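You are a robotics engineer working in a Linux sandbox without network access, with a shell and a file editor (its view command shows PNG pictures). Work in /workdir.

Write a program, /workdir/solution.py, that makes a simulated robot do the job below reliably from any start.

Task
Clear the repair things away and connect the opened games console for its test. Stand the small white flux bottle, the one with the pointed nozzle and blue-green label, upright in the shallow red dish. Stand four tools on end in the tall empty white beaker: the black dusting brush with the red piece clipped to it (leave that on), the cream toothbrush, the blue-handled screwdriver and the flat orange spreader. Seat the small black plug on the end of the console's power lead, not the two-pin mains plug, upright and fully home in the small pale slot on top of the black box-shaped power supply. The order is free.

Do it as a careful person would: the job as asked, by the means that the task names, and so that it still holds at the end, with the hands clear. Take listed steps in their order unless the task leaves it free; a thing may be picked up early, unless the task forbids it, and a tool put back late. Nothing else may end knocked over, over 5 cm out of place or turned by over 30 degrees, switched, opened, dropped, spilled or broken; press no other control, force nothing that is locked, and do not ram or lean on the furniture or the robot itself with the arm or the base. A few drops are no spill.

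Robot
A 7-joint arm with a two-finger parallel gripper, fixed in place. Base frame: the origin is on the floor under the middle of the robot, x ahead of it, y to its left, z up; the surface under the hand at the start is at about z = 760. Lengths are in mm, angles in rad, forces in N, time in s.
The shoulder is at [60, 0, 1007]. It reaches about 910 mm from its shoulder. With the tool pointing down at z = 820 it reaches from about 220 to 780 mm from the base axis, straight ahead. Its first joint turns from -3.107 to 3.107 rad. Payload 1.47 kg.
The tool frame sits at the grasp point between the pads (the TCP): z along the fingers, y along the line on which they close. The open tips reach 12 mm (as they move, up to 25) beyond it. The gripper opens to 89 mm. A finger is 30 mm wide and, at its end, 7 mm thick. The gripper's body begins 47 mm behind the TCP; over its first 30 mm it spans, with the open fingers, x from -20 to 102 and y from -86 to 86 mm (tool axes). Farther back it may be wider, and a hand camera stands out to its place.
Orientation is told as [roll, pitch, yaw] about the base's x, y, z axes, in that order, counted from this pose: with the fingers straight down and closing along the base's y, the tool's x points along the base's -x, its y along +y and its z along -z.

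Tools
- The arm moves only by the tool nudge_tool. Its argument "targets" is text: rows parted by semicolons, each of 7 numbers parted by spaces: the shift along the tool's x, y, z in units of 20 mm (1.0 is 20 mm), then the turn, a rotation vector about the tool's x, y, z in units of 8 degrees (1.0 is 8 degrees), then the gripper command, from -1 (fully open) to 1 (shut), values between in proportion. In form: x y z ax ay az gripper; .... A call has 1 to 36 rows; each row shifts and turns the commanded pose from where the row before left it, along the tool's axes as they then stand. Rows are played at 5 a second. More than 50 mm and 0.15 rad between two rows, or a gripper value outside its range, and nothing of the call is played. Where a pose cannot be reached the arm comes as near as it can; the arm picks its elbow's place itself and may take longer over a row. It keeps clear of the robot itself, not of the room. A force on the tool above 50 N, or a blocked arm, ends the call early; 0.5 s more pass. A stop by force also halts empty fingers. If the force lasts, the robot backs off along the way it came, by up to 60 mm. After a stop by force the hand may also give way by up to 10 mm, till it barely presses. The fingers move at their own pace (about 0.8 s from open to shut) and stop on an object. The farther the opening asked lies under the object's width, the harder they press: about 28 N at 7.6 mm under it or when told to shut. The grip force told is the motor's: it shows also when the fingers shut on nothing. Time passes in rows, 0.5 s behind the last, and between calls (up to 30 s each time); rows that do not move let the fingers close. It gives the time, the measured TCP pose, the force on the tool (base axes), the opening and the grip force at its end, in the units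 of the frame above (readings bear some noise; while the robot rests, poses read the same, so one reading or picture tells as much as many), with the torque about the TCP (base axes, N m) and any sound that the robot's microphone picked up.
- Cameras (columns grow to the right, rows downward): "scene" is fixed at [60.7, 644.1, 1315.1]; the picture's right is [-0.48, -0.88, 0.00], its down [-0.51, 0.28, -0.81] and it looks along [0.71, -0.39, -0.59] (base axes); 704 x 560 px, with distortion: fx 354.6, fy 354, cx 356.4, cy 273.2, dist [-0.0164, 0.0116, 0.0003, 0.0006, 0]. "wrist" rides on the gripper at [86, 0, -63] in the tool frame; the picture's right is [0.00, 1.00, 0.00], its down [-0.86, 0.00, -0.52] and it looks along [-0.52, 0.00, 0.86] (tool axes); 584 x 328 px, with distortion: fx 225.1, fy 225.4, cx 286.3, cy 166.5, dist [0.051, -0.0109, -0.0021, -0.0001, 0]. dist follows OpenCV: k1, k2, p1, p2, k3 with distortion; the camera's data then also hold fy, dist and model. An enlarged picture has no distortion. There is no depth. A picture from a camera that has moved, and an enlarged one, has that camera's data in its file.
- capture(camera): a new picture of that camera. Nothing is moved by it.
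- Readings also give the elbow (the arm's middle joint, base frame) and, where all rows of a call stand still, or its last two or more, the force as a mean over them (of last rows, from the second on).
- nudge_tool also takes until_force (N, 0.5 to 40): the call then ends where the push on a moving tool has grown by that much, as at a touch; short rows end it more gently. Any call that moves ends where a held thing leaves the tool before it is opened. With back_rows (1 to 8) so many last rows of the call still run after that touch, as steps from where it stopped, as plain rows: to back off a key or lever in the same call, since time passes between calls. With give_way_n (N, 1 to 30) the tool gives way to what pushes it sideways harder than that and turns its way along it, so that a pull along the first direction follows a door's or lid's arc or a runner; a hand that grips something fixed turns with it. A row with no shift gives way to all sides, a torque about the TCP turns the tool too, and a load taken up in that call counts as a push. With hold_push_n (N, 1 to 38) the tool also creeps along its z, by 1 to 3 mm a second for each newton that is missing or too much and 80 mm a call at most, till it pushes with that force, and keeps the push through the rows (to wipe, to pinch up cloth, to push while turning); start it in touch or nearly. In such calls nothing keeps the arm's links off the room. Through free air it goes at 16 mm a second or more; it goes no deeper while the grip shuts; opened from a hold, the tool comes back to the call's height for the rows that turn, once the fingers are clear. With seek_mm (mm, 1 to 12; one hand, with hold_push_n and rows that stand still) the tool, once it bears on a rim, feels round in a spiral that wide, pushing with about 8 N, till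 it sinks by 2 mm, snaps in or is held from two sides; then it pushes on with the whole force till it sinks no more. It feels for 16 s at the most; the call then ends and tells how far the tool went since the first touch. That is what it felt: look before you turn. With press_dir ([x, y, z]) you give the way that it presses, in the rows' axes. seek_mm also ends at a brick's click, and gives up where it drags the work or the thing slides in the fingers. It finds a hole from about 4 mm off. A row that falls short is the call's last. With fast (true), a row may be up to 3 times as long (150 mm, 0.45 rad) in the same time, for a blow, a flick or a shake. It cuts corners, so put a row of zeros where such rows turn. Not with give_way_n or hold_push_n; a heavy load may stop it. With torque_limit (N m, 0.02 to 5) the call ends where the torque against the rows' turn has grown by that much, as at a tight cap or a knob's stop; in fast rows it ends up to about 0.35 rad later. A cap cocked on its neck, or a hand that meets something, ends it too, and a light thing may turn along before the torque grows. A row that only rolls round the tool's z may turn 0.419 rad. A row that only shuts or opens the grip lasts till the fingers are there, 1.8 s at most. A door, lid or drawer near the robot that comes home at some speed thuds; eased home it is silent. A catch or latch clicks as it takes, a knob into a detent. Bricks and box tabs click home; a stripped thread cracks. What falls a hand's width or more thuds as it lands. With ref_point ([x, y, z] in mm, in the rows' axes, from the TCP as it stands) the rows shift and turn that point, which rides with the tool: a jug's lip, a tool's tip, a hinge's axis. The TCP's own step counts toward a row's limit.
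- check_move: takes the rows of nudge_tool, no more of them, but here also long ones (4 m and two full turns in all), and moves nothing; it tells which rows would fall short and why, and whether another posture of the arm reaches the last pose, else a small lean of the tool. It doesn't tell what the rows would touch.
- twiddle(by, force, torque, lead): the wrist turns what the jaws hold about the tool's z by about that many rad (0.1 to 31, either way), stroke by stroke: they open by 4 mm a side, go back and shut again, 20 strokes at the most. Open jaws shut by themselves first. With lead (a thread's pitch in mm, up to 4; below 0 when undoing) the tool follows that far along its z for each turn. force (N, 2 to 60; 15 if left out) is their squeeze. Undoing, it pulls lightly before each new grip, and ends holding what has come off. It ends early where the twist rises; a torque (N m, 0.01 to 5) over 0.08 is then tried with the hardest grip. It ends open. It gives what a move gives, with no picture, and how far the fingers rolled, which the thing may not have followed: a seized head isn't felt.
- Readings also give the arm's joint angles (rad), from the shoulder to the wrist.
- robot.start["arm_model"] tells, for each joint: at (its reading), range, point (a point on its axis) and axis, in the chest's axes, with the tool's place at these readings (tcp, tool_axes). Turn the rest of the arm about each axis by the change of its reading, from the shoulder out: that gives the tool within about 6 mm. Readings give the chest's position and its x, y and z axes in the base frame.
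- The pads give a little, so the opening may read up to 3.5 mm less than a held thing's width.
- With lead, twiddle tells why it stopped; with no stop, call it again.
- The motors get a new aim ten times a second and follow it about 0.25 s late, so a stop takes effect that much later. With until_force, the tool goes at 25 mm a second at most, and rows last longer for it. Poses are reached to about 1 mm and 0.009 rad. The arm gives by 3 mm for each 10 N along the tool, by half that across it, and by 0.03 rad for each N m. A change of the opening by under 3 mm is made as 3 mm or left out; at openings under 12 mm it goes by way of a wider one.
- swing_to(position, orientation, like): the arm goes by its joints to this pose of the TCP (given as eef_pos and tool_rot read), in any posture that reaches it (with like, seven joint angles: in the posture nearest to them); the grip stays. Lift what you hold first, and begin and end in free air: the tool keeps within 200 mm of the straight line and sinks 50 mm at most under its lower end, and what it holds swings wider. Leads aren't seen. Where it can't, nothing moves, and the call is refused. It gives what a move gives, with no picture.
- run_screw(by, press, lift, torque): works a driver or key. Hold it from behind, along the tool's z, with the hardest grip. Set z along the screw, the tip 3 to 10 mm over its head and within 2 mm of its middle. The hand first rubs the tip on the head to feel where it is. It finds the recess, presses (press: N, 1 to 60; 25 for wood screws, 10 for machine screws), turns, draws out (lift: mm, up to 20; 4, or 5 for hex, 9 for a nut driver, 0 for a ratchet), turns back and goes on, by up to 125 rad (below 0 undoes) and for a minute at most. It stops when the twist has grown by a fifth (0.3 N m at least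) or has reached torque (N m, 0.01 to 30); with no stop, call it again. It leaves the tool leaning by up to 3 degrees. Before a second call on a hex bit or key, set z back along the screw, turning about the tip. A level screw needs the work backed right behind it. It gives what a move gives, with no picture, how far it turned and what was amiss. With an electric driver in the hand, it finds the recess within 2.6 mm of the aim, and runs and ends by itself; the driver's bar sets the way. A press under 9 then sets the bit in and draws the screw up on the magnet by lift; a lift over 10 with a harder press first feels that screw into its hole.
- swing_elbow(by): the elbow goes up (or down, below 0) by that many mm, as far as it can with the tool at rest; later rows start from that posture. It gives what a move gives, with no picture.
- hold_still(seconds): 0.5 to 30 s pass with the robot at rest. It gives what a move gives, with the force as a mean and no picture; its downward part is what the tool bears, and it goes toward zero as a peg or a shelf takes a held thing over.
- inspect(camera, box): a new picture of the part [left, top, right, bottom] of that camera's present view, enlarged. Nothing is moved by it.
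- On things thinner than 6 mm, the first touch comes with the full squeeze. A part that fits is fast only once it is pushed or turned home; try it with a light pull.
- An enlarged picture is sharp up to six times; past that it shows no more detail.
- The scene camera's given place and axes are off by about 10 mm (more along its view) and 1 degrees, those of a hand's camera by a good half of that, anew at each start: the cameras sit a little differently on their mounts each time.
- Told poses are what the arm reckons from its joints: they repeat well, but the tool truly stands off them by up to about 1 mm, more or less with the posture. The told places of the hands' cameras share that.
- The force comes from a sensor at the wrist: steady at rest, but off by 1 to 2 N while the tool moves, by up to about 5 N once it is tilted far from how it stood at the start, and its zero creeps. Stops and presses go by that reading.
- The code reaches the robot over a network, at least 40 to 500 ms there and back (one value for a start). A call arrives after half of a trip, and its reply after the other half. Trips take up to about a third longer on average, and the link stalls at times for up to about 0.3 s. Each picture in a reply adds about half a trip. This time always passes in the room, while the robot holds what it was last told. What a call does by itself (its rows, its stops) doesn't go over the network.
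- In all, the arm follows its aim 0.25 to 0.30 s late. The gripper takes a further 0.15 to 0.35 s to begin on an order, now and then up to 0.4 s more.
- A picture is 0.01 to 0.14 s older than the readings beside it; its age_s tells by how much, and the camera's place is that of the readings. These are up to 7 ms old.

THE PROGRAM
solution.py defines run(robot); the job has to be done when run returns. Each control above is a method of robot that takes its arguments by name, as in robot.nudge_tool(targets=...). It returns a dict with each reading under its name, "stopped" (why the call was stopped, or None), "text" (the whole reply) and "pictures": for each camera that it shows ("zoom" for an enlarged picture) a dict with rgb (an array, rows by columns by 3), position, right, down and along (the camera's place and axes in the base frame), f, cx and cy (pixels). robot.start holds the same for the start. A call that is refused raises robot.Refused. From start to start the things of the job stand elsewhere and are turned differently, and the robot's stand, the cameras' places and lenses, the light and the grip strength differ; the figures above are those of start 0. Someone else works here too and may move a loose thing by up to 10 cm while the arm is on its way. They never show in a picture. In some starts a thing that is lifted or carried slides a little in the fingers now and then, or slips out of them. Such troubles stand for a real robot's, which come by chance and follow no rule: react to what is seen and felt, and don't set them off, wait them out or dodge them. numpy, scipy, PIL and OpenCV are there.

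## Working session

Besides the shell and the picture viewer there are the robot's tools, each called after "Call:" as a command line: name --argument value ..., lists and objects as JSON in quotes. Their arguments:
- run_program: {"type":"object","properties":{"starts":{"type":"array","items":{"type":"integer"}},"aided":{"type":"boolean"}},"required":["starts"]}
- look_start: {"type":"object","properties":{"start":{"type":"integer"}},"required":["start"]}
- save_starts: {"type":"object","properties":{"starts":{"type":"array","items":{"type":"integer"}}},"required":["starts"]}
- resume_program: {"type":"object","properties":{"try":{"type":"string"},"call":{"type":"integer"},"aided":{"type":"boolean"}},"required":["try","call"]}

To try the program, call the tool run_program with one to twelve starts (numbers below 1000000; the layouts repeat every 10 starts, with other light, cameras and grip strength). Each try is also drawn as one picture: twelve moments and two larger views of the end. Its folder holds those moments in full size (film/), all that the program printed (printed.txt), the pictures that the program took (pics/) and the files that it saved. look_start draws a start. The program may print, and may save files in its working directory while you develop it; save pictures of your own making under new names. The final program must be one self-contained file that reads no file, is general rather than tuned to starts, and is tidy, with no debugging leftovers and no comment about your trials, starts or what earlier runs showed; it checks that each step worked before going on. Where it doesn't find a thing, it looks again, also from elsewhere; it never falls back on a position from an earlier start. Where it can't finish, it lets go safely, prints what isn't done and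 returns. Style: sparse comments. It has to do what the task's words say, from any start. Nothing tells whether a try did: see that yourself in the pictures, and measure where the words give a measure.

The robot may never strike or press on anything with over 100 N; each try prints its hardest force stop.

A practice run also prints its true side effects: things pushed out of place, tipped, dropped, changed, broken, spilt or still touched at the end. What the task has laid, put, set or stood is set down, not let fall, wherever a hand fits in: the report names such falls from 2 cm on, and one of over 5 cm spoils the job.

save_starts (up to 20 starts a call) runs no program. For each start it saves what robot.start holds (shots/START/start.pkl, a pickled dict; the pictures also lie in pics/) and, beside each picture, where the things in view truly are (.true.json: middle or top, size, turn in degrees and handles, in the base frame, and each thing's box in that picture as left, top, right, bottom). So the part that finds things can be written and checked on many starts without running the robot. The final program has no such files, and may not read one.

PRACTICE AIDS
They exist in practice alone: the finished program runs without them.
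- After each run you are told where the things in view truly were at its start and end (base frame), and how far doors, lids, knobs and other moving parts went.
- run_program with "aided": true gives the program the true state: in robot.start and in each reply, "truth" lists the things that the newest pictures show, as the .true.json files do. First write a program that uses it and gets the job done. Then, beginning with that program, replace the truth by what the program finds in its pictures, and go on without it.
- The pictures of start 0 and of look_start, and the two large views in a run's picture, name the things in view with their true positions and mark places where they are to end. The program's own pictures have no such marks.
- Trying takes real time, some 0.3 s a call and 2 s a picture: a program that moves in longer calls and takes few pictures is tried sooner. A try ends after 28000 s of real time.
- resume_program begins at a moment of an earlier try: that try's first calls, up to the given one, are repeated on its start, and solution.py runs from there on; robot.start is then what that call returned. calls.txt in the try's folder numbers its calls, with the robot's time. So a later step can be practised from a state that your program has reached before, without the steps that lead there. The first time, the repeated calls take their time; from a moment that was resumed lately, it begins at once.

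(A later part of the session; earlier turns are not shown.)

```bash
cd /workdir; cat dev/overlay.py dev/x_collect.py dev/rec.sh; ls runs/027_start59; dev/rec.sh 027 200 | head -150
```

```text
# ======== DEV OVERLAY (not part of the final program)
import pickle as _pk, time as _time, traceback as _tb
np.set_printoptions(precision=1, suppress=True, linewidth=200)
_LOG = open('log.txt', 'w'); _T = {}; _N = [0, 0, 0.]
_NAMES = {'beaker': 'water beaker', 'flux bottle': 'flux bottle', 'spreader': 'paste spreader', 'screwdriver': 'torx screwdriver', 'toothbrush': 'toothbrush', 'dish': 'screw dish', 'brush': 'dusting brush', 'power supply': 'console power supply', 'plug': 'console lead plug'}
def _log(*a): print(*a, file=_LOG, flush=True)
def _tr(name):
    t = _T.get(_NAMES[name]); return '' if t is None else 'TRUE %s yaw %s tilt %s z %s' % (t['centre'], t['yaw'], t['tilt'], t['foot_top_z'])
def _s(x):
    if isinstance(x, Sighting): return '%s@%s yaw %.0f pitch %.0f sc %.2f' % (x.shape.name, x.place, x.yaw / DEG, np.arcsin(np.clip(-x.axes[2, 0], -1, 1)) / DEG, x.score) + (' TUMBLED mid %s tilt %.0f' % (x.middle, np.arccos(np.clip(x.axes[2, 2], -1, 1)) / DEG) if x.tumbled else '')
    if isinstance(x, Option):
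        n = x.note
        n = 'grip%s face %s dir %s %s' % (np.array(n[1].point), n[1].face, n[1].direction, n[2:]) if isinstance(n, tuple) else ('goal %s drop %s side %.0f c%.1f' % (n.place, n.drop, n.side / DEG, n.cost) if isinstance(n, Goal) else '')
        return 'opt %s z%s cost %.1f %s q%s' % (x.p, np.array2string(x.axes[:, 2], precision=2), x.cost, n, x.posture)
    if isinstance(x, Shape): return x.name
    if isinstance(x, (list, tuple, set)): return '[%s]' % ', '.join(map(_s, list(x)[:4])) if len(x) < 5 else '[%d]' % len(x) + (_s(x[0]) if isinstance(x, list) and isinstance(x[0], Sighting) else '')
    if isinstance(x, View): return 'v%s' % getattr(x, 'n', '?')
    if isinstance(x, (Grip, Job, Arm, Goal)): return ''
    return str(x)
_call = Arm.call
def _call2(self, control, **k):
    robot = self.robot
    class P:
        Refused = robot.Refused
        def __getattr__(s, name):
            def f(**kk):
                try: r = getattr(robot, name)(**kk)
                except robot.Refused as e: _N[0] += 1; _log('    #%d %s REFUSED %s' % (_N[0], name, e), self.p, np.array2string(self.q, precision=2), np.array(kk.get('position', 0)), np.array2string(np.array(kk.get('like', 0)), precision=2)); raise
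                _N[0] += 1
                for t in r.get('truth') or []:
                    if 'centre' in t: _T[t['name']] = t
                if 'pictures' in r and r['pictures']: _P[0] = list(r['pictures'].values())[0]
                if 'eef_pos' in r and name not in ('capture', 'inspect'):
                    ex = (' STOP ' + r['stopped'][:60] if r['stopped'] else '') + (' HEARD %s' % r['heard'] if r.get('heard') else '') + (' SHORT' if 'short' in r['text'] else '')
                    if name == 'swing_to' and np.abs(np.array(k['like']) - r['joint angles']).max() > .25: ex += ' POSTURE %s vs %s' % (np.array(r['joint angles']), np.array(k['like']))
                    _log('    #%d t%.0f %s%s %s F%s gap %.1f%s' % (_N[0], r['time'], name[:5], '!%g' % k['until_force'] if 'until_force' in k else '', np.array(r['eef_pos']), np.array(r['wrist_force']), r['finger_gap'], ex))
                elif name == 'check_move' and r.get('would fall short'): _log('    #%d check %s' % (_N[0], r['would fall short']))
                return r
            return f
    self.robot = P()
    try: return _call(self, control, **k)
    finally: self.robot = robot
_P = [None]
Arm.call = _call2
_look = Arm.look
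def _look2(self, *a, **k):
    v = _look(self, *a, **k); _N[1] += 1; v.n = _N[1]
    _pk.dump(dict(_P[0], tcp=self.p, R=self.axes, gap=self.gap, white=self.white, err=self.mount_error, truth=dict(_T), load=None if self.load is None else (self.load.shape.name, self.load.place, self.load.axes),
                  things={s.name: (t.place, t.axes) for s, t in self.bench.things.items() if s is not FALLEN_BOTTLE}), open('v%02d.pkl' % v.n, 'wb'))
    _log('    look v%d' % v.n)
    t = self.load and _T.get(_NAMES[self.load.shape.name])
    if t:
        c = self.carried(); corners = np.vstack([x[2] for x in c.shape.parts[:1 if c.shape is BOTTLE else 9]]); mid = (corners.min(0) + corners.max(0)) / 2
        if c.shape is BOTTLE: mid[2] = 43
        _log('    HAND v%d %s true-est (thing axes) %s tilt true %s est %.0f' % (v.n, c.shape.name, (np.array(t['centre']) - c.point(mid)) @ c.axes, t['tilt'], np.arccos(np.clip(c.axes[2, 2], -1, 1)) / DEG))
    return v
Arm.look = _look2
def _wrap(owner, name, head=False):
    f = owner[name] if isinstance(owner, dict) else getattr(owner, name)
    def g(*a, **k):
        t0 = _time.process_time()
        if head: _log('%s %s (#%d)' % (name.upper(), ' '.join(_s(x) for x in a[:2]), _N[0]))
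        try: r = f(*a, **k)
        except Trouble as e: _log('  %s TROUBLE %s' % (name, e)); raise
        sh = [x for x in a if isinstance(x, Shape)]
        if r is not None or not head: _log('  %s(%s) -> %s %s [%.1fs]' % (name, ' '.join(_s(x) for x in a[:2]).strip(), _s(r), _tr(sh[0].name) if sh else '', _time.process_time() - t0))
        return r
    if isinstance(owner, dict): owner[name] = g
    else: setattr(owner, name, g)
for _n in ('ring_centre', 'barrel_centre', 'rim_centre', 'camera_error'):
    if _n in globals(): _wrap(globals(), _n)
for _n in ('survey', 'stand_tool', 'stand_bottle', 'seat_plug', 'pick', 'free_hand', 'bring', 'put_down', 'review', 'turn_over'):
    if hasattr(Job, _n): _wrap(Job, _n, True)
for _n in ('check_beaker', 'check_dish', 'check_socket', 'brush_side', 'push_plug', 'insert', 'close_on'):
    if hasattr(Job, _n): _wrap(Job, _n)
_wrap(globals(), 'tumbles')
_se = Job.search
def _se2(self, shape, views):
    _log('SEARCH', shape.name, self.bench.touched[shape.name]); _se(self, shape, views); _log('  search ->', _s(self.things.get(shape)), _tr(shape.name))
Job.search = _se2
_ta = Job.turn_if_awkward
def _ta2(self, shape):
    self.bench.regard(but=shape); r = [self.arm.rank(grasps(self.known(shape), g), g[0].opening) for g in (GRIPS[shape], TURNING_GRIPS[shape])]
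    _log('  direct/turning', [round(x[0].cost, 1) if x else None for x in r]); _ta(self, shape)
Job.turn_if_awkward = _ta2
_bo = best_of
def best_of(starts, views, *a):
    t0 = _time.process_time(); r = _bo(starts, views, *a); starts = starts or [x for x in a[:1] if x]
    if starts: _log('  find(%s %s) -> %s %s [%.1fs]' % (starts[0].shape.name + ('-fallen' if starts[0].shape is FALLEN_BOTTLE else ''), _s(views), _s(r), _tr(starts[0].shape.name), _time.process_time() - t0))
    return r
_app = Arm.approach
def _app2(self, ranked):
    o = _app(self, ranked)
    if o.way or o.cost > 1: _log('  chose', _s(o), 'of', len(ranked), 'no.', ranked.index(o))
    return o
Arm.approach = _app2
_ml = Job.measure_load
def _ml2(self, *a, **k):
    arm = self.arm; before = arm.load; r = _ml(self, *a, **k)
    if arm.load is not None: _log('  load', _s(arm.load.carried(arm.p, arm.axes)), 'moved', before.axes.T @ (arm.load.place - before.place), 'turned %.1f' % (Rotation.from_matrix(before.axes.T @ arm.load.axes).magnitude() / DEG), _tr(arm.load.shape.name))
    return r
Job.measure_load = _ml2
_cb = Job.check_beaker
def _cb2(self):
    r = _cb(self); b = _T.get('water beaker')
    for n in ('paste spreader', 'torx screwdriver', 'dusting brush', 'toothbrush'):
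        t = _T.get(n)
        if b and t and t['centre'][2] > 790: d = np.array(t['centre']) - b['centre']; _log('    IN %s r %.0f dir %.0f yaw %s tilt %s z %s' % (n, np.hypot(*d[:2]), bearing(d) / DEG, t['yaw'], t['tilt'], t['foot_top_z']))
    return r
Job.check_beaker = _cb2
_run = run
def run(robot):
    _pk.dump(robot.start, open('start.pkl', 'wb'))
    try: _run(robot)
    except Exception: _log(_tb.format_exc()); raise
_DROP = ('brush',); _SEED = 2; _RANGE = (.35, .8); _ROLL = .9
ORDER = (BRUSH,)
#!/bin/bash
for d in /workdir/runs/$1*; do echo "== $(basename $d)"; awk '/DROP|slipped/{s=1} s' $d/log.txt | grep -E "search ->|tumbles|direct/|close_on|insert|PUT_DOWN|TROUBLE|Traceback|Error|HAND|find\((brush|flux|spread|screwd|toothb)[a-z -]* \[v" | awk '/HAND/{if(h++)next} !/HAND/{h=0} 1' | sed -E 's/ pitch -0//; s/\.0,/,/g; s/\.0\]/]/g; s/ +/ /g; s/opt \[[^]]*\] //; s/ q\[[^]]*\]//; s/@\[[^]]*\]//; s/ z \[.*\] \[.*s\]$//; s/tumbles\(.*\) ->/tumbles/; s/true-est \(thing axes\)//' | sed -E "s/np.float64//g; s/ TRUE $//" | grep -v -E "stand_tool TROUBLE|FREE_HAND" | cut -c1-${2:-160}; done
calls.txt
film
film.png
log.txt
pics
printed.txt
solution.py
start.pkl
v01.pkl
v02.pkl
v03.pkl
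v04.pkl
v05.pkl
v06.pkl
v07.pkl
v08.pkl
v09.pkl
v10.pkl
v11.pkl
v12.pkl
v13.pkl
v14.pkl
v15.pkl
v16.pkl
v17.pkl
v18.pkl
v19.pkl
v20.pkl
v21.pkl
v22.pkl
v23.pkl
v24.pkl
v25.pkl
v26.pkl
v27.pkl
v28.pkl
v29.pkl
v30.pkl
v31.pkl
v32.pkl
v33.pkl
v34.pkl
v35.pkl
v36.pkl
v37.pkl
v38.pkl
v39.pkl
v40.pkl
v41.pkl
v42.pkl
v43.pkl
v44.pkl
== 027_start50
 pick TROUBLE the brush slipped out of the fingers
 tumbles [8]brush yaw 12 pitch 8 sc 0.65 TUMBLED mid [846.7 229.9 777. ] tilt 12 [31.5s]
 search -> brush yaw 11 sc 0.63 
 direct/turning [(0.1), (1.8)]
 find(brush [v18]) -> brush yaw 10 sc 0.62 [0.2s]
 find(brush [v19]) -> brush yaw 10 sc 0.52 [0.1s]
 close_on(z[ 0.48 0.12 -0.87] cost 0.0 grip[-37. 0. 2.] face 0 dir 0.0 (30, 4, 0) qNone) -> True [0.1s]
 bring TROUBLE the brush slipped out of the fingers
 tumbles [8]brush yaw -23 pitch 2 sc 0.53 TUMBLED mid [592.7 106.6 774.2] tilt 5 [26.7s]
 search -> brush yaw -22 sc 0.50 
 direct/turning [None, (4.2)]
 find(brush [v28]) -> brush yaw -22 sc 0.50 [0.2s]
 close_on(z[ 0.17 0.02 -0.98] cost 1.9 grip[28. 0. 1.5] face 0 dir 0 (10, 30, 0) qNone) -> False [0.0s]
 find(brush [v29]) -> brush yaw -24 sc 0.50 [0.2s]
 find(brush [v30]) -> brush yaw -25 sc 0.47 [0.1s]
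 close_on(z[ 0.28 0.25 -0.93] cost 3.0 grip[28. 2.2 -0.3] face 15 dir 0 (10, 30, 0) qNone) -> False [0.0s]
 find(brush [v31]) -> brush yaw -27 sc 0.48 [0.1s]
 find(brush [v32]) -> brush yaw -27 sc 0.49 [0.1s]
 close_on(z[ 0.06 -0.16 -0.98] cost 3.6 grip[28. 0. 1.5] face 0 dir 0 (10, -42, 0) qNone) -> False [0.0s]
 find(brush [v33]) -> brush yaw -27 sc 0.49 [0.1s]
 find(brush [v34]) -> brush yaw -26 sc 0.48 [0.1s]
 close_on(z[ 0.1 -0.14 -0.98] cost 1.9 grip[28. 0. 1.5] face 0 dir 0 (10, -30, 0) qNone) -> False [0.0s]
 find(brush [v35]) -> brush yaw -27 sc 0.48 [0.1s]
 find(brush [v36]) -> brush yaw -26 sc 0.61 [0.2s]
 close_on(z[-0.01 0.35 -0.94] cost 2.6 grip[67. 2.2 -0.3] face 15 dir 180 (10, -20, 0) qNone) -> False [0.0s]
 find(brush [v37]) -> brush yaw -33 sc 0.63 [0.2s]
 find(brush [v38]) -> brush yaw -34 sc 0.57 [0.2s]
 find(brush [v39]) -> None [0.1s]
 close_on(z[-0.14 0.1 -0.98] cost 0.4 grip[67. 0. 1.5] face 0 dir 180 (10, 0, 0) qNone) -> True [0.2s]
PUT_DOWN (#169)
 find(brush [v40]) -> brush yaw 20 sc 0.59 [0.1s]
 find(brush [v41]) -> brush yaw 21 sc 0.55 [0.1s]
 close_on(z[ 0.46 0.2 -0.87] cost 0.0 grip[-37. 0. 2.] face 0 dir 0.0 (30, 4, 0) qNone) -> True [0.1s]
 insert(z[-0.02 -0.82 -0.57] cost 2.5 goal [ -0. -6.6 119.7] drop 19 side 270 c1.4) -> True [0.0s]
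== 027_start51
 bring TROUBLE the brush slipped out of the fingers
 tumbles [8]brush yaw -88 pitch 9 sc 0.49 TUMBLED mid [ 477. -270. 799.7] tilt 85 [28.9s]
 search -> brush yaw -86 pitch 8 sc 0.55 TUMBLED mid [ 476.9 -270. 800.3] tilt 90 
 direct/turning [None, (7.1)]
 find(brush [v21]) -> brush yaw -90 pitch 8 sc 0.42 TUMBLED mid [ 480.3 -273.3 800.3] tilt 90 [0.1s]
 find(brush [v22]) -> None [0.1s]
 close_on(z[-0.39 0. -0.92] cost 5.8 grip[43. 10.5 -1.7] face 60 dir 0 (10, 42, 0) qNone) -> True [0.1s]
 pick TROUBLE the brush slipped out of the fingers
 tumbles [8]brush yaw -43 pitch -3 sc 0.64 TUMBLED mid [ 468.5 -217.1 776.5] tilt 173 [25.4s]
 search -> brush yaw -43 pitch -3 sc 0.73 TUMBLED mid [ 468.4 -218.5 778. ] tilt 169 
 direct/turning [(0.9), (2.7)]
 find(brush [v34]) -> brush yaw -44 pitch -3 sc 0.60 TUMBLED mid [ 468.3 -217.8 778. ] tilt 169 [0.1s]
 close_on(z[ 0.26 -0.52 -0.82] cost 0.8 grip[-37. 0. 17.] face 180 dir 0.0 (30, -4, 0) qNone) -> False [0.0s]
 find(brush [v35]) -> brush yaw -33 pitch -3 sc 0.54 TUMBLED mid [ 472.7 -243.7 778. ] tilt 169 [0.1s]
 pick TROUBLE there is no clear way for the hand
 tumbles [8]brush yaw -33 pitch -2 sc 0.67 TUMBLED mid [ 471.7 -244.2 776. ] tilt 170 [24.5s]
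 search -> brush yaw -32 pitch -4 sc 0.53 TUMBLED mid [ 472.4 -244.5 777.6] tilt 171 
 direct/turning [None, (3.3)]
 find(brush [v47]) -> brush yaw -33 pitch -4 sc 0.55 TUMBLED mid [ 472.3 -244.8 777.6] tilt 171 [0.1s]
 find(brush [v48]) -> brush yaw -32 pitch -4 sc 0.31 TUMBLED mid [ 471.7 -245.7 777.7] tilt 171 [0.1s]
 close_on(z[-0.28 0.19 -0.94] cost 2.5 grip[67. 16. 16.5] face 180 dir 180 (25, -20, 0) qNone) -> True [0.1s]
PUT_DOWN (#178)
 find(brush [v49]) -> brush yaw -64 sc 0.56 [0.1s]
 find(brush [v50]) -> brush yaw -67 sc 0.56 [0.1s]
 close_on(z[ 0.22 -0.45 -0.87] cost 0.0 grip[-37. 0. 17.] face 180 dir 0.0 (30, 0, 0) qNone) -> True [0.1s]
 insert(z[ 0.6 0.56 -0.57] cost 2.8 goal [ -8.3 -8.3 127.4] drop 25 side 405 c2.4) -> True [0.0s]
== 027_start52
 bring TROUBLE the brush slipped out of the fingers
 tumbles [8]brush yaw 18 pitch -21 sc 0.30 TUMBLED mid [763.7 98.3 802.8] tilt 80 [30.2s]
 search -> None 
 tumbles [8]brush yaw 21 pitch 21 sc 0.29 TUMBLED mid [738.8 -78.3 857.8] tilt 98 [28.6s]
 search -> None 
 tumbles [8]brush yaw 38 pitch 19 sc 0.25 TUMBLED mid [795. -75.7 802.7] tilt 92 [26.8s]
 search -> None 
 tumbles [8]brush yaw -162 pitch 24 sc 0.28 TUMBLED mid [679.5 74.1 791.9] tilt 80 [26.5s]
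 search -> None 
 tumbles [8]brush yaw 36 pitch 8 sc 0.31 TUMBLED mid [751.3 -59.3 861.4] tilt 82 [27.7s]
 search -> None 
 tumbles [8]brush yaw 38 pitch 18 sc 0.27 TUMBLED mid [794.8 -75.4 802.8] tilt 92 [28.0s]
 search -> None 
 tumbles [8]brush yaw 18 pitch -23 sc 0.29 TUMBLED mid [765.1 98.6 799.9] tilt 81 [26.4s]
 search -> None 
== 027_start53
 bring TROUBLE the brush slipped out of the fingers
 tumbles [8]brush yaw -27 pitch 12 sc 0.59 TUMBLED mid [588.1 90.2 781.2] tilt 17 [31.4s]
 search -> brush yaw -27 pitch 7 sc 0.66 TUMBLED mid [590.4 88.7 780.2] tilt 14 
 direct/turning [(2.3), (4.0)]
 find(brush [v21]) -> brush yaw -26 pitch 7 sc 0.52 TUMBLED mid [589.6 88.3 780.2] tilt 14 [0.1s]
 find(brush [v22]) -> brush yaw -27 pitch 7 sc 0.48 TUMBLED mid [589.9 89. 780.4] tilt 14 [0.1s]
 close_on(z[ 0.6 -0.07 -0.8 ] cost 1.9 grip[-37. 0. 2.] face 0 dir 0.0 (42, 4, 0) qNone) -> True [0.1s]
 insert(z[ 0.13 -0.68 -0.73] cost 1.8 goal [ 1.7 -6.4 119.7] drop 19 side 285 c1.4) -> True [0.0s]
== 027_start55
 bring TROUBLE the brush slipped out of the fingers
 tumbles [8]brush yaw -20 pitch 3 sc 0.57 TUMBLED mid [578.2 145.1 774.9] tilt 6 [29.9s]
 search -> brush yaw -20 sc 0.50 
 direct/turning [(0.2), (4.8)]
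 find(brush [v18]) -> brush yaw -19 sc 0.60 [0.1s]
 find(brush [v19]) -> brush yaw -16 sc 0.56 [0.1s]
 close_on(z[ 0.47 -0.16 -0.87] cost 0.0 grip[-37. 0. 2.] face 0 dir 0.0 (30, 0, 0) qNone) -> True [0.1s]
 insert(z[-0.43 0.7 -0.57] cost 2.5 goal [ -3.3 5.8 119.7] drop 19 side 480 c1.4) -> True [0.0s]
== 027_start57
 bring TROUBLE the brush slipped out of the fingers
 tumbles [8]brush yaw -6 pitch 1 sc 0.61 TUMBLED mid [540.2 44.1 773.7] tilt 2 [29.2s]
 search -> brush yaw -6 sc 0.58 
 direct/turning [(0.4), (2.0)]
 find(brush [v18]) -> brush yaw -8 sc 0.52 [0.1s]
 find(brush [v19]) -> brush yaw -7 sc 0.54 [0.1s]
 close_on(z[ 0.5 -0.03 -0.87] cost 0.0 grip[-37. 0. 2.] face 0 dir 0.0 (30, 4, 0) qNone) -> True [0.1s]
 insert(z[ 0.03 0.82 -0.57] cost 2.7 goal [ 0. 6.6 119.7] drop 19 side 450 c1.4) -> True [0.0s]
== 027_start58
 bring TROUBLE the brush slipped out of the fingers
 tumbles [8]brush yaw -9 pitch -10 sc 0.52 TUMBLED mid [539. 171.4 782.5] tilt 10 [31.2s]
 search -> brush yaw -10 pitch -7 sc 0.66 TUMBLED mid [539.9 173.6 780.1] tilt 8 
 direct/turning [None, (0.3)]
 find(brush [v21]) -> brush yaw -11 pitch -7 sc 0.34 TUMBLED mid [542.7 173.4 780.1] tilt 8 [0.2s]
 find(brush [v22]) -> None [0.1s]
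 close_on(z[ 0.3 0.01 -0.95] cost 0.1 grip[28. 0. 1.5] face 0 dir 0 (10, 0, 0) qNone) -> True [0.1s]
PUT_DOWN (#83)
 find(brush [v23]) -> brush yaw -34 sc 0.57 [0.1s]
 find(brush [v24]) -> brush yaw -34 sc 0.59 [0.1s]
 find(brush [v25]) -> brush yaw -33 sc 0.54 [0.1s]
 close_on(z[ 0.41 -0.28 -0.87] cost 0.0 grip[-37. 0. 2.] face 0 dir 0.0 (30, 0, 0) qNone) -> True [0.1s]
 insert(z[-0.59 0.57 -0.58] cost 1.9 goal [ -4.7 4.7 119.7] drop 19 side 495 c1.4) -> True [0.0s]
== 027_start59
 bring TROUBLE the brush slipped out of the fingers
 tumbles [8]brush yaw 157 pitch -4 sc 0.61 TUMBLED mid [448.6 135.7 776. ] tilt 172 [29.5s]
 search -> brush yaw 157 pitch -4 sc 0.74 TUMBLED mid [448.6 135.6 777.1] tilt 171 
 direct/turning [(8.5), (0.4)]
 find(brush [v21]) -> brush yaw 157 pitch -4 sc 0.58 TUMBLED mid [448.2 135.6 777.1] tilt 171 [0.1s]
 close_on(z[ 0.05 -0.14 -0.99] cost 0.3 grip[52. 13.8 18.3] face 195 dir 180 (10, 0, 0) qNone) -> False [0.0s]
 find(brush [v22]) -> brush yaw 166 pitch -4 sc 0.60 TUMBLED mid [456.6 143.5 777.1] tilt 171 [0.1s]
 find(brush [v23]) -> brush yaw 165 pitch -4 sc 0.60 TUMBLED mid [456.6 143.2 777.1] tilt 171 [0.1s]
 close_on(z[ 0.07 -0.11 -0.99] cost 0.4 grip[52. 13.8 18.3] face 195 dir 180 (10, 10, 0) qNone) -> False [0.0s]
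 find(brush [v24]) -> brush yaw 167 pitch -4 sc 0.63 TUMBLED mid [467.4 150.9 777.1] tilt 171 [0.1s]
 find(brush [v25]) -> brush yaw 167 pitch -4 sc 0.65 TUMBLED mid [467.2 151.4 777.1] tilt 171 [0.1s]
 find(brush [v26]) -> None [0.1s]
 close_on(z[ 0.07 -0.13 -0.99] cost 0.7 grip[67. 13.8 18.3] face 195 dir 180 (10, 0, 0) qNone) -> True [0.1s]
 pick TROUBLE the brush slipped out of the fingers
 tumbles [8]brush yaw 177 pitch -3 sc 0.62 TUMBLED mid [451.1 161. 776.6] tilt 171 [26.2s]
 search -> brush yaw 177 pitch -3 sc 0.71 TUMBLED mid [451.2 159.5 776.6] tilt 168 
 direct/turning [None, (0.3)]
 find(brush [v38]) -> brush yaw 178 pitch -3 sc 0.42 TUMBLED mid [456.3 159.8 776.6] tilt 168 [0.1s]
 find(brush [v39]) -> None [0.0s]
 close_on(z[-0.23 -0.06 -0.97] cost 0.1 grip[28. 13.8 18.3] face 195 dir 0 (10, 0, 0) qNone) -> True [0.1s]
PUT_DOWN (#146)
 find(brush [v40]) -> brush yaw -25 sc 0.57 [0.1s]
 find(brush [v41]) -> brush yaw -25 sc 0.49 [0.1s]
 close_on(z[ 0.44 -0.24 -0.87] cost 0.0 grip[-37. 0. 17.] face 180 dir 0.0 (30, -4, 0) qNone) -> True [0.1s]
 insert(z[-0.44 0.69 -0.57] cost 2.6 goal [ 6.1 -10.6 121.4] drop 19 side 480 c1.4) -> True [0.0s]
```

```bash
cd /workdir; awk '/slipped/{s=1} s' runs/027_start59/log.txt | grep -v "swing" | sed -n 25,110p | cut -c1-190; echo ======; awk '/slipped/{s++} s>=3' runs/027_start50/log.txt | grep -v swing | sed -n 25,70p | cut -c1-190
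```

```text
  find(screwdriver [7]) -> screwdriver@[420.5 493.4 760. ] yaw 132 pitch -0 sc 0.69  [0.3s]
  find(brush [7]) -> None  [1.3s]
  find(toothbrush [7]) -> toothbrush@[267. 210. 760.] yaw -122 pitch -0 sc 0.88  [0.8s]
SEARCH brush [596.8  64.5 966.4]
  tumbles(brush [7]) -> [8]brush@[468.9 126.6 784.7] yaw 157 pitch -4 sc 0.61 TUMBLED mid [448.6 135.7 776. ] tilt 172  [29.5s]
    look v18
    look v19
    look v20
  search -> brush@[468.7 126.3 786.2] yaw 157 pitch -4 sc 0.74 TUMBLED mid [448.6 135.6 777.1] tilt 171 
STAND_TOOL  brush (#70)
  direct/turning [np.float64(8.5), np.float64(0.4)]
PICK  brush (#70)
    #71 t143 nudge [460.5 147.3 929.8] F[-0.1 -0.2 -0.3] gap 48.0
  chose opt [438.9 160.  800.4] z[ 0.05 -0.14 -0.99] cost 0.4 grip[52.  13.8 18.3] face 195 dir 180 (10, 0, 0) q[ 0.5 -0.1  0.   2.3 -0.2  1.   1. ] of 376 no. 0
    look v21
  find(brush [v21]) -> brush@[468.3 126.3 786.2] yaw 157 pitch -4 sc 0.58 TUMBLED mid [448.2 135.6 777.1] tilt 171  [0.1s]
    #75 t149 nudge!6 [436.8 165.  866.1] F[ 0.  -0.2 -0.3] gap 48.0
    #76 t152 nudge!3.5 [438.8 161.1 813.9] F[ 0.1  0.1 -0.2] gap 48.0
    #77 t154 nudge!2.5 [437.8 161.3 800.9] F[-0.1 -0.1 -0.2] gap 48.0
    #78 t155 nudge [437.8 161.1 802. ] F[-0.3  0.1  0.3] gap 0.0 STOP stopped in row 2: the held thing left the tool; the commande
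  close_on(opt [438.5 160.  800.4] z[ 0.05 -0.14 -0.99] cost 0.3 grip[52.  13.8 18.3] face 195 dir 180 (10, 0, 0) qNone) -> False  [0.0s]
    #79 t157 nudge [437.7 160.9 802.1] F[-0.2 -0.2 -0.3] gap 47.6
    #80 t158 nudge [435.8 168.9 919.6] F[ 0.4  0.1 -0.6] gap 47.6
    look v22
  find(brush [v22]) -> brush@[481.8 139.  786.2] yaw 166 pitch -4 sc 0.60 TUMBLED mid [456.6 143.5 777.1] tilt 171  [0.1s]
    #82 t160 nudge [435.8 168.9 919.6] F[ 0.3  0.1 -0.6] gap 47.6
  chose opt [447.6 169.7 800.2] z[ 0.07 -0.11 -0.99] cost 0.5 grip[52.  13.8 18.3] face 195 dir 180 (10, 10, 0) q[ 0.5 -0.1  0.   2.3 -0.2  0.9  0.6] of 354 no. 0
    look v23
  find(brush [v23]) -> brush@[481.4 138.2 786.2] yaw 165 pitch -4 sc 0.60 TUMBLED mid [456.6 143.2 777.1] tilt 171  [0.1s]
    #86 t164 nudge!6 [445.4 172.8 865.7] F[ 0.3 -0.2  0.1] gap 47.6
    #87 t167 nudge!3.5 [447.2 171.2 814.1] F[ 0.3 -0.2 -0.4] gap 47.6
    #88 t169 nudge!2.5 [448.  169.4 800.1] F[-0.4 -0.4  0.1] gap 47.6
    #89 t171 nudge [448.2 169.8 802.2] F[-0.2 -0.4  0.4] gap 0.0 STOP stopped in row 1: the held thing left the tool; the commande
  close_on(opt [447.6 169.5 800.2] z[ 0.07 -0.11 -0.99] cost 0.4 grip[52.  13.8 18.3] face 195 dir 180 (10, 10, 0) qNone) -> False  [0.0s]
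    #90 t173 nudge [448.3 169.9 802.4] F[ 0.  -0.5 -0.3] gap 48.4
    #91 t175 nudge [443.1 175.4 919.7] F[-0.1 -0.4 -0.3] gap 48.4
    look v24
  find(brush [v24]) -> brush@[493.3 147.  786.2] yaw 167 pitch -4 sc 0.63 TUMBLED mid [467.4 150.9 777.1] tilt 171  [0.1s]
    #93 t176 nudge [443.3 175.2 919.4] F[-0.1 -0.2 -0.2] gap 48.4
  chose opt [443.7 178.8 801.5] z[ 0.07 -0.13 -0.99] cost 0.7 grip[67.  13.8 18.3] face 195 dir 180 (10, 0, 0) q[ 0.5 -0.1  0.   2.3 -0.2  1.   0.8] of 351 no. 0
    look v25
  find(brush [v25]) -> brush@[493.3 147.7 786.2] yaw 167 pitch -4 sc 0.65 TUMBLED mid [467.2 151.4 777.1] tilt 171  [0.1s]
    #97 t180 nudge!6 [440.6 183.6 866.6] F[-0.1 -0.1 -0.3] gap 48.4
    #98 t183 nudge!3.5 [443.7 179.9 815.4] F[ 0.1 -0.2 -0.2] gap 48.4
    #99 t185 nudge!2.5 [443.5 179.2 802.2] F[ 0.3 -0.1 -0.1] gap 48.4
    #100 t187 nudge [444.1 176.5 802.7] F[-0.1 -3.7  2.6] gap 16.4
    look v26
  find(brush [v26]) -> None  [0.1s]
  close_on(opt [443.5 179.2 801.5] z[ 0.07 -0.13 -0.99] cost 0.7 grip[67.  13.8 18.3] face 195 dir 180 (10, 0, 0) qNone) -> True  [0.1s]
    #102 t188 nudge [439.4 184.5 899.8] F[ 0.2 -0.7 -0.9] gap 0.0 STOP stopped in row 5: the held thing left the tool; the commande
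  pick TROUBLE the brush slipped out of the fingers
  stand_tool TROUBLE the brush slipped out of the fingers
FREE_HAND  (#102)
    #103 t193 nudge!8 [437.  188.8 999.5] F[ 0.2  0.  -0.6] gap 0.0
REVIEW  [brush] (#103)
    #104 t195 nudge [437.1 188.9 999.6] F[ 0.3  0.  -0.6] gap 88.9
    look v27
  find(beaker [v27]) -> beaker@[ 352.3 -125.1  760. ] yaw 0 pitch -0 sc 0.62  [0.0s]
  rim_centre(v27 [ 352.3 -125.1  890. ]) -> [ 354.3 -124.6  890. ]  [0.0s]
  check_beaker() -> []  [0.2s]
SURVEY  (#106)
    #107 t199 nudge [ 343.1  -76.  1036.6] F[ 0.1 -0.3 -0.2] gap 88.9
    look v28
    look v29
    look v30
    look v31
    look v32
    look v33
    look v34
  find(beaker [7]) -> beaker@[ 355.1 -124.5  760. ] yaw 0 pitch -0 sc 0.75  [0.2s]
  find(dish [7]) -> dish@[688.5  61.  760. ] yaw 0 pitch -0 sc 0.66  [0.1s]
  find(power supply [7]) -> power supply@[557.8 224.6 760. ] yaw -12 pitch -0 sc 0.46  [0.6s]
  find(flux bottle [7]) -> flux bottle@[357.7 638.5 760. ] yaw 0 pitch -0 sc 0.88  [0.3s]
  find(flux bottle-fallen [7]) -> None  [1.3s]
  find(spreader [7]) -> spreader@[307.7 373.2 760. ] yaw 79 pitch -0 sc 0.74  [0.3s]
  find(screwdriver [7]) -> screwdriver@[420.2 494.  760. ] yaw 132 pitch -0 sc 0.60  [0.4s]
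  find(brush [7]) -> None  [1.2s]
  find(toothbrush [7]) -> toothbrush@[267. 210. 760.] yaw -122 pitch -0 sc 0.89  [0.5s]
SEARCH brush [462.  169.  874.9]
  tumbles(brush [7]) -> [8]brush@[482.3 159.5 786. ] yaw 177 pitch -3 sc 0.62 TUMBLED mid [451.1 161.  776.6] tilt 171  [26.2s]
    look v35
    look v36
    look v37
  search -> brush@[482.3 157.6 785.9] yaw 177 pitch -3 sc 0.71 TUMBLED mid [451.2 159.5 776.6] tilt 168 
STAND_TOOL  brush (#135)
  direct/turning [None, np.float64(0.3)]
======
  find(spreader [7]) -> spreader@[379.3 389.5 760. ] yaw -8 pitch -0 sc 0.64  [0.2s]
  find(screwdriver [7]) -> screwdriver@[399.8 539.7 760. ] yaw -45 pitch -0 sc 0.89  [0.4s]
  find(brush [7]) -> brush@[564.5 102.5 760. ] yaw -22 pitch -0 sc 0.50  [1.3s]
  find(toothbrush [7]) -> toothbrush@[349.9  52.8 760. ] yaw -104 pitch -0 sc 0.86  [0.5s]
SEARCH brush [659.1 222.2 954.6]
  tumbles(brush [7]) -> [8]brush@[564.2 102.9 764.7] yaw -23 pitch 2 sc 0.53 TUMBLED mid [592.7 106.6 774.2] tilt 5  [26.7s]
  search -> brush@[564.5 102.5 760. ] yaw -22 pitch -0 sc 0.50 
STAND_TOOL  brush (#102)
  direct/turning [None, np.float64(4.2)]
PICK  brush (#102)
    #103 t243 nudge [ 401.9 -286.9 1072.5] F[0.5 0.2 0. ] gap 47.5
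  chose opt [600.8  93.5 788.8] z[ 0.17  0.02 -0.98] cost 4.2 grip[28.   0.   1.5] face 0 dir 0 (10, 30, 0) q[ 0.2  0.2  0.   2.1 -0.   0.7  0. ] of 275 no. 0
    look v28
  find(brush [v28]) -> brush@[557.7 102.4 760. ] yaw -22 pitch -0 sc 0.50  [0.2s]
    #108 t250 nudge [588.4  93.3 854.9] F[ 0.3 -0.1  0. ] gap 47.5
    #109 t253 nudge!3.5 [592.7  92.8 809.9] F[0.6 0.6 0.8] gap 47.5 STOP stopped in row 11: the force on the tool changed by as much 
    #110 t254 nudge [592.4  92.8 810.8] F[ 0.5  0.1 -0.2] gap 47.5
  close_on(opt [593.9  93.2 788.8] z[ 0.17  0.02 -0.98] cost 1.9 grip[28.   0.   1.5] face 0 dir 0 (10, 30, 0) qNone) -> False  [0.0s]
    #111 t256 nudge [592.5  93.  810.9] F[ 0.6  0.3 -0.1] gap 47.5
    #112 t257 nudge [582.5  92.2 908.2] F[ 0.5  0.2 -0.5] gap 47.5
    look v29
  find(brush [v29]) -> brush@[557.7 104.2 760. ] yaw -24 pitch -0 sc 0.50  [0.2s]
    #114 t259 nudge [582.9  92.3 908.2] F[0.5 0.1 0. ] gap 47.5
  chose opt [591.5  89.1 796.2] z[ 0.28  0.25 -0.93] cost 4.1 grip[28.   2.2 -0.3] face 15 dir 0 (10, 30, 0) q[ 0.1  0.1 -0.   2.2  0.4  0.6 -0.3] of 322 no. 0
    look v30
  find(brush [v30]) -> brush@[558.4 104.4 760. ] yaw -25 pitch -0 sc 0.47  [0.1s]
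    #118 t263 nudge [582.6  81.2 858.5] F[0.2 0.  0. ] gap 47.5
    #119 t266 nudge!3.5 [590.7  87.3 810.7] F[ 0.5  0.1 -0.3] gap 47.5
    #120 t268 nudge!2.5 [590.9  88.3 802. ] F[ 0.5  0.3 -0.1] gap 47.5 STOP stopped in row 6: the force on the tool changed by as much a
    #121 t269 nudge [590.9  88.3 803.4] F[0.2 0.3 0. ] gap 47.5
  close_on(opt [592.1  89.2 796.2] z[ 0.28  0.25 -0.93] cost 3.0 grip[28.   2.2 -0.3] face 15 dir 0 (10, 30, 0) qNone) -> False  [0.0s]
    #122 t270 nudge [591.   88.4 803.5] F[ 0.3  0.3 -0.2] gap 47.5
    #123 t272 nudge [575.5  73.1 912.7] F[ 0.1  0.3 -0.5] gap 47.5
    look v31
  find(brush [v31]) -> brush@[557.2 105.7 760. ] yaw -27 pitch -0 sc 0.48  [0.1s]
    #125 t274 nudge [575.7  73.4 912.5] F[ 0.3  0.2 -0.4] gap 47.5
  chose opt [586.   83.5 788.8] z[ 0.06 -0.16 -0.98] cost 4.0 grip[28.   0.   1.5] face 0 dir 0 (10, -42, 0) q[ 0.2  0.2  0.   1.9 -0.2  1.   1.6] of 318 no. 0
    look v32
  find(brush [v32]) -> brush@[556.1 105.9 760. ] yaw -27 pitch -0 sc 0.49  [0.1s]
    #130 t281 nudge [582.7  88.7 854.3] F[ 0.1  0.  -0.3] gap 47.5
    #131 t284 nudge!3.5 [584.6  84.4 804.5] F[0.  0.3 0.4] gap 47.5 STOP stopped in row 11: the force on the tool changed by as much 
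    #132 t285 nudge [584.8  84.4 805.4] F[ 0.2  0.  -0.3] gap 47.5
  close_on(opt [584.9  83.7 788.8] z[ 0.06 -0.16 -0.98] cost 3.6 grip[28.   0.   1.5] face 0 dir 0 (10, -42, 0) qNone) -> False  [0.0s]
    #133 t286 nudge [584.8  84.4 805.4] F[ 0.2  0.  -0.2] gap 47.5
    #134 t288 nudge [581.2  94.2 908.4] F[ 0.4  0.2 -0.5] gap 47.5
    look v33
```

```bash
cd /workdir; python3 dev/show.py 3 027_start59:21,027_start59:22,027_start59:25,027_start50:28,027_start50:29,027_start52:14; cat dev/show.py; cat dev/lab.py
```

```text
exec(open('/workdir/dev/lab.py').read())
ims=[]
for a in sys.argv[2:]:
    run,ns=a.split(':')
    for n in ns.split(','):
        c=n.endswith('c'); p=n.endswith('p'); v=RV(run,int(n.rstrip('cp')))
        ims.append(draw(v,[] if p else [v.load and v.load.carried(v.tcp,v.tool)],classes(v) if c else None))
tile(ims,int(sys.argv[1]),'/workdir/v/m.png')
import glob,pickle,time,sys,os
for f in sorted(glob.glob('/workdir/dev/src/[0-2]*.py')): exec(compile(open(f).read(),f,'exec'))
np.set_printoptions(precision=2,suppress=True,linewidth=170)
def LV(f,gap=89,white=None):
    d=pickle.load(open(f+'.pkl','rb')); v=View(d,d['R'],white); v.tcp,v.tool=d['tcp'],d['R']; v.hide([v.tcp+c@v.tool.T for c in finger_solids(d.get("gap",gap),3)]); return v
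def survey(d,cal=True):
    V=[LV(f'{d}/s{i}') for i in range(7)]
    if cal:
        if not os.path.exists(d+'/cal.npy'): np.save(d+'/cal.npy',camera_error(V))
        e=np.load(d+'/cal.npy')
        for v in V: v.correct(e)
    return V
def TR(d): return pickle.load(open(d+'/truth.pkl','rb'))
DIRS=sorted(glob.glob('/workdir/runs/014_*'))
PAL={'wood':(30,50,80),'grey':(110,110,110),'pale':(255,255,255),'cream':(120,255,255),'orange':(0,140,255),'red':(0,0,255),'blue':(255,0,0),'teal':(200,200,0)}
def classes(v):
    im=np.zeros(v.rgb.shape,float)
    for k,c in PAL.items():
        w=np.nan_to_num(v.colour(k))[...,None]; im=im*(1-w)+w*np.array(c)
    im[v.clear==0]=im[v.clear==0]*.3+(60,0,60)
    return im.astype(np.uint8)
def tile(ims,nc,out):
    H=max(i.shape[0] for i in ims); W=max(i.shape[1] for i in ims); M=np.zeros((-(-len(ims)//nc)*H,nc*W,3),np.uint8)
    for k,i in enumerate(ims): M[k//nc*H:k//nc*H+i.shape[0],k%nc*W:k%nc*W+i.shape[1]]=i if i.ndim==3 else i[...,None]
    cv2.imwrite(out,M)
def S_(shape,p,a=0): return Sighting(shape,p,turn(UP*a))
def truth_of(shape,T):
    g=lambda n,k='centre':at_height(T[n][k],TABLE)
    y=lambda n,o=0:(T[n]['yaw']+o)*DEG
    m={'beaker':'water beaker','flux bottle':'flux bottle','spreader':'paste spreader','screwdriver':'torx screwdriver','toothbrush':'toothbrush'}
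    if shape.name in m: return S_(shape,g(m[shape.name]),0 if shape.round else y(m[shape.name]))
    if shape.name=='dish': return S_(shape,g('screw dish_top','top'))
    if shape.name=='brush': a=y('dusting brush',90); return S_(shape,g('dusting brush')+turn(UP*a)@[-31.9,-3,0],a)
    if shape.name=='power supply': return S_(shape,g('console power supply'),y('console power supply',180))
    if shape.name=='plug': a=y('console lead plug',180); return S_(shape,g('console lead plug')-heading(a)*8.1,a)
def err(s,t): 
    if s is None: return 'NONE'
    d=turn(-UP*t.yaw)@(s.place-t.place); return '%5.1f %5.1f %4.0f %.2f'%(d[0],d[1],wrap(s.yaw-t.yaw)/DEG,s.score)
for f in sorted(glob.glob('/workdir/dev/src/[3-9]*.py')): exec(compile(open(f).read(),f,'exec'))
SH={s.name:s for s in globals().copy().values() if isinstance(s,Shape) and s is not FALLEN_BOTTLE}
def RV(run,n,hide_load=False):
    d=pickle.load(open(glob.glob('/workdir/runs/%s*/v%02d.pkl'%(run,n))[0],'rb')); v=View(d,d['R'],d['white']); v.correct(d['err']); v.tcp,v.tool=d['tcp'],d['R']; v.hide([v.tcp+c@v.tool.T for c in finger_solids(d['gap'],1)])
    v.d=d; v.T=d['truth']; v.things={SH[k]:Sighting(SH[k],*t) for k,t in d['things'].items()}; v.load=d['load'] and Sighting(SH[d['load'][0]],*d['load'][1:]); v.label='%s v%d'%(run,n)
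    if hide_load and v.load: v.hide(v.load.carried(v.tcp,v.tool).solids())
    return v
def draw(v,seen=(),im=None,colour=(0,255,0)):
    im=v.rgb[...,::-1].copy() if im is None else im
    for s in seen:
        if s is None: continue
        for c in s.solids(): cv2.polylines(im,[cv2.convexHull(np.round(v.project(c)*8).astype(np.int32))],True,colour,1,cv2.LINE_AA,3)
    cv2.putText(im,getattr(v,'label',''),(4,14),0,.5,(0,255,255),1); return im
def scatter(sets,xr,yr,label='',S=380):
    im=np.full((S,S,3),255,np.uint8); px=lambda x,y:(int((x-xr[0])/(xr[1]-xr[0])*S),int(S-(y-yr[0])/(yr[1]-yr[0])*S))
    for x in np.arange(xr[0],xr[1],xr[2]): cv2.line(im,px(x,yr[0]),px(x,yr[1]),(225,225,225)); cv2.putText(im,'%.3g'%round(x,3),px(x,yr[0]),0,.35,(0,0,0))
    for y in np.arange(yr[0],yr[1],yr[2]): cv2.line(im,px(xr[0],y),px(xr[1],y),(225,225,225)); cv2.putText(im,'%.3g'%round(y,3),px(xr[0],y),0,.35,(0,0,0))
    for X,Y,c in sets:
        for x,y in zip(X,Y): cv2.circle(im,px(x,y),1,c,-1)
    cv2.putText(im,label,(40,14),0,.5,(0,0,0)); return im

def find(shape,V): return best_of(guesses(Sighting(shape,TABLE*UP,np.eye(3)),V,(150,-500),(1020,950),8),V)Traceback (most recent call last):
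  File "/workdir/dev/show.py", line 4, in <module>
    run,ns=a.split(':')
    ^^^^^^
ValueError: too many values to unpack (expected 2)
```

```bash
cd /workdir; python3 dev/show.py 3 027_start59:19p,21p,22p,25p,26p 027_start50:28p,29p,36p 027_start52:14p
```

```text
(no output)
```

View /workdir/v/m.png

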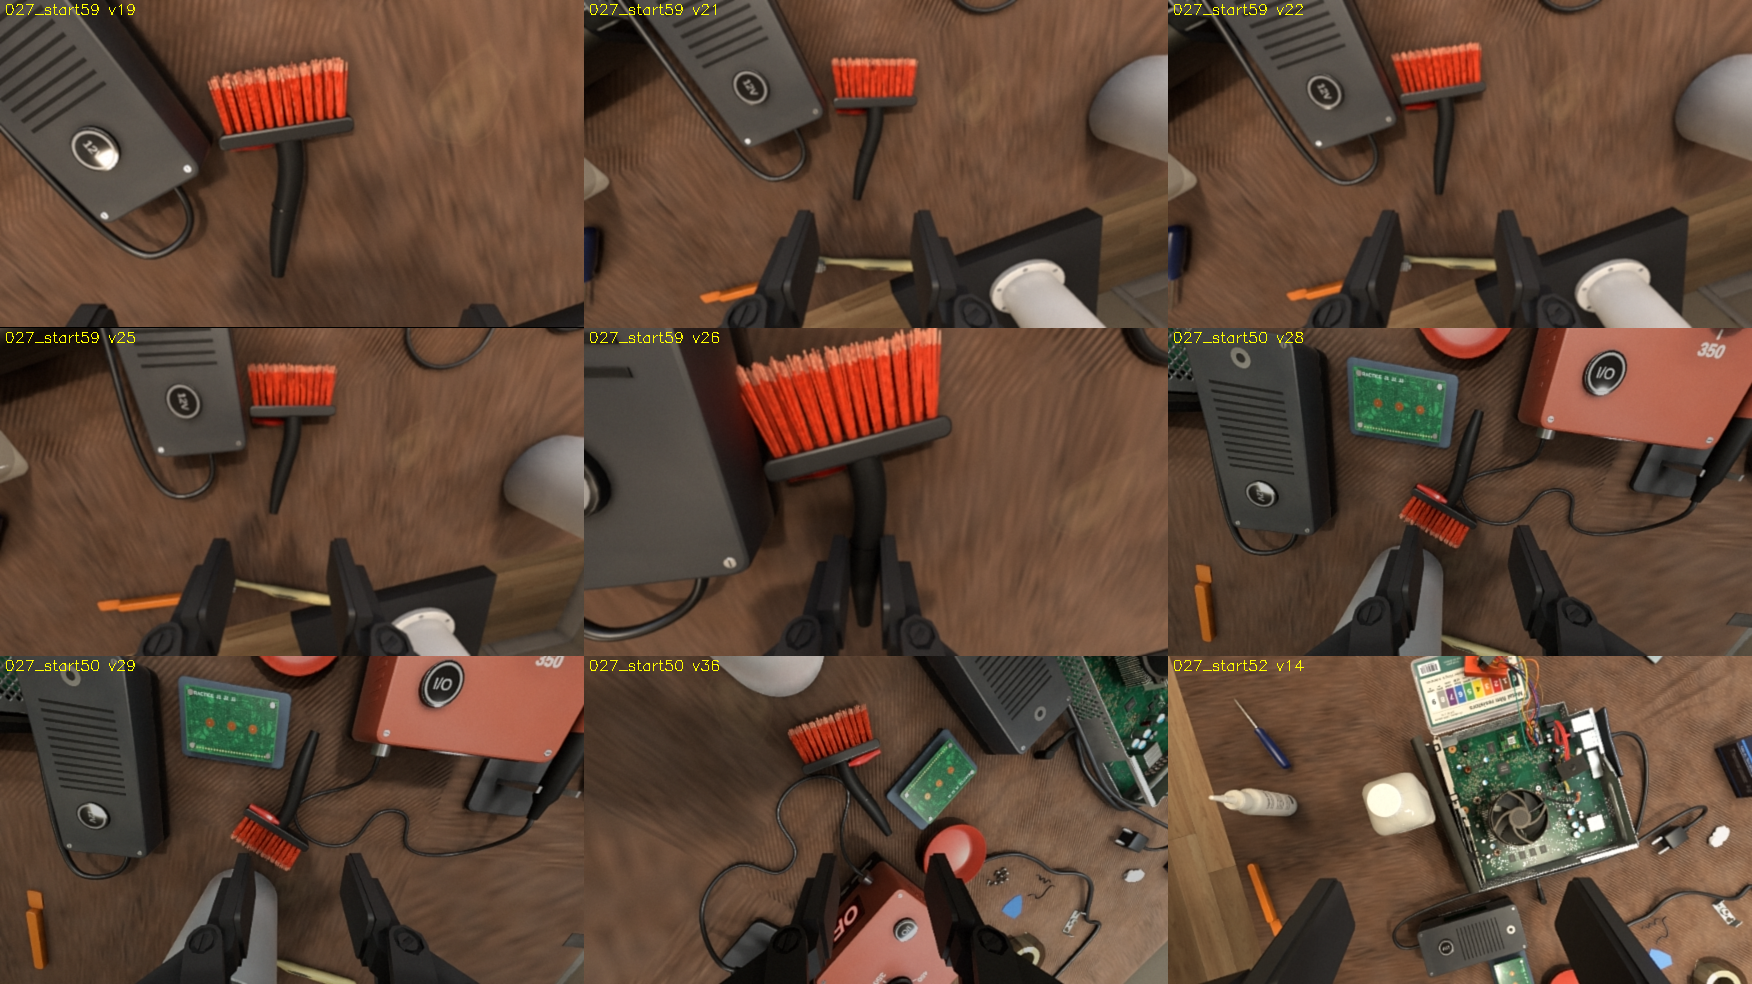

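```bash
cd /workdir; python3 dev/show.py 3 027_start52:13p,15p,16p,17p 027_start51:19p,21p,22p,34p,35p; awk '/slipped/{s++} s>=3' runs/027_start51/log.txt | grep -v swing | grep -A22 "^STAND_TOOL" | head -30 | cut -c1-190
```

```text
STAND_TOOL  brush (#118)
  direct/turning [np.float64(0.9), np.float64(2.7)]
PICK  brush (#118)
    #119 t246 nudge [ 453.6 -225.9  930.3] F[ 0.2  0.3 -0.2] gap 80.8
  chose opt [ 438.9 -174.4  794.1] z[ 0.26 -0.52 -0.82] cost 0.9 grip[-37.   0.  17.] face 180 dir 0.0 (30, -4, 0) q[-0.3 -0.4  0.   2.7 -1.   0.6  1.3] of 24 no. 0
    look v34
  find(brush [v34]) -> brush@[ 463.  -197.6  787.3] yaw -44 pitch -3 sc 0.60 TUMBLED mid [ 468.3 -217.8  778. ] tilt 169  [0.1s]
    #124 t252 nudge!6 [ 431.3 -155.9  854.2] F[-1.3  1.2  1. ] gap 80.8
    #125 t255 nudge!3.5 [ 437.9 -170.6  807.5] F[-0.9  1.2  0.6] gap 80.8
    #126 t257 nudge!2.5 [ 439.  -173.4  794.2] F[-1.1  1.1  1. ] gap 80.8
    #127 t260 nudge [ 438.7 -173.1  794.7] F[-0.9  1.6  1.6] gap 0.0
  close_on(opt [ 439.3 -173.3  794.1] z[ 0.26 -0.52 -0.82] cost 0.8 grip[-37.   0.  17.] face 180 dir 0.0 (30, -4, 0) qNone) -> False  [0.0s]
    #128 t262 nudge [ 438.6 -173.1  794.1] F[-1.   1.1  0.7] gap 81.2
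    #129 t263 nudge [ 423.4 -142.1  902.3] F[-1.1  1.2  0.8] gap 81.2
    look v35
  find(brush [v35]) -> brush@[ 459.8 -228.7  787.3] yaw -33 pitch -3 sc 0.54 TUMBLED mid [ 472.7 -243.7  778. ] tilt 169  [0.1s]
    #131 t264 nudge [ 423.8 -142.2  902.8] F[-1.1  1.2  0.9] gap 81.2
  pick TROUBLE there is no clear way for the hand
  stand_tool TROUBLE there is no clear way for the hand
FREE_HAND  (#131)
    #132 t269 nudge!8 [ 416.5 -126.9  997.8] F[-1.2  1.1  0.3] gap 81.2
REVIEW  [brush] (#132)
    #133 t270 nudge [ 416.4 -126.9  997.7] F[-0.9  1.3  0.7] gap 88.9
--
STAND_TOOL  brush (#166)
  direct/turning [None, np.float64(3.3)]
PICK  brush (#166)
    #167 t352 nudge [ 459.6 -256.2  929.8] F[ 0.1  0.5 -0.2] gap 47.6
  chose opt [ 504.9 -274.8  805.7] z[-0.28  0.19 -0.94] cost 3.3 grip[67.  16.  16.5] face 180 dir 180 (25, -20, 0) q[-0.6  0.6 -0.   1.3  0.   1.6 -2.8] of 253 no. 0
    look v47
```

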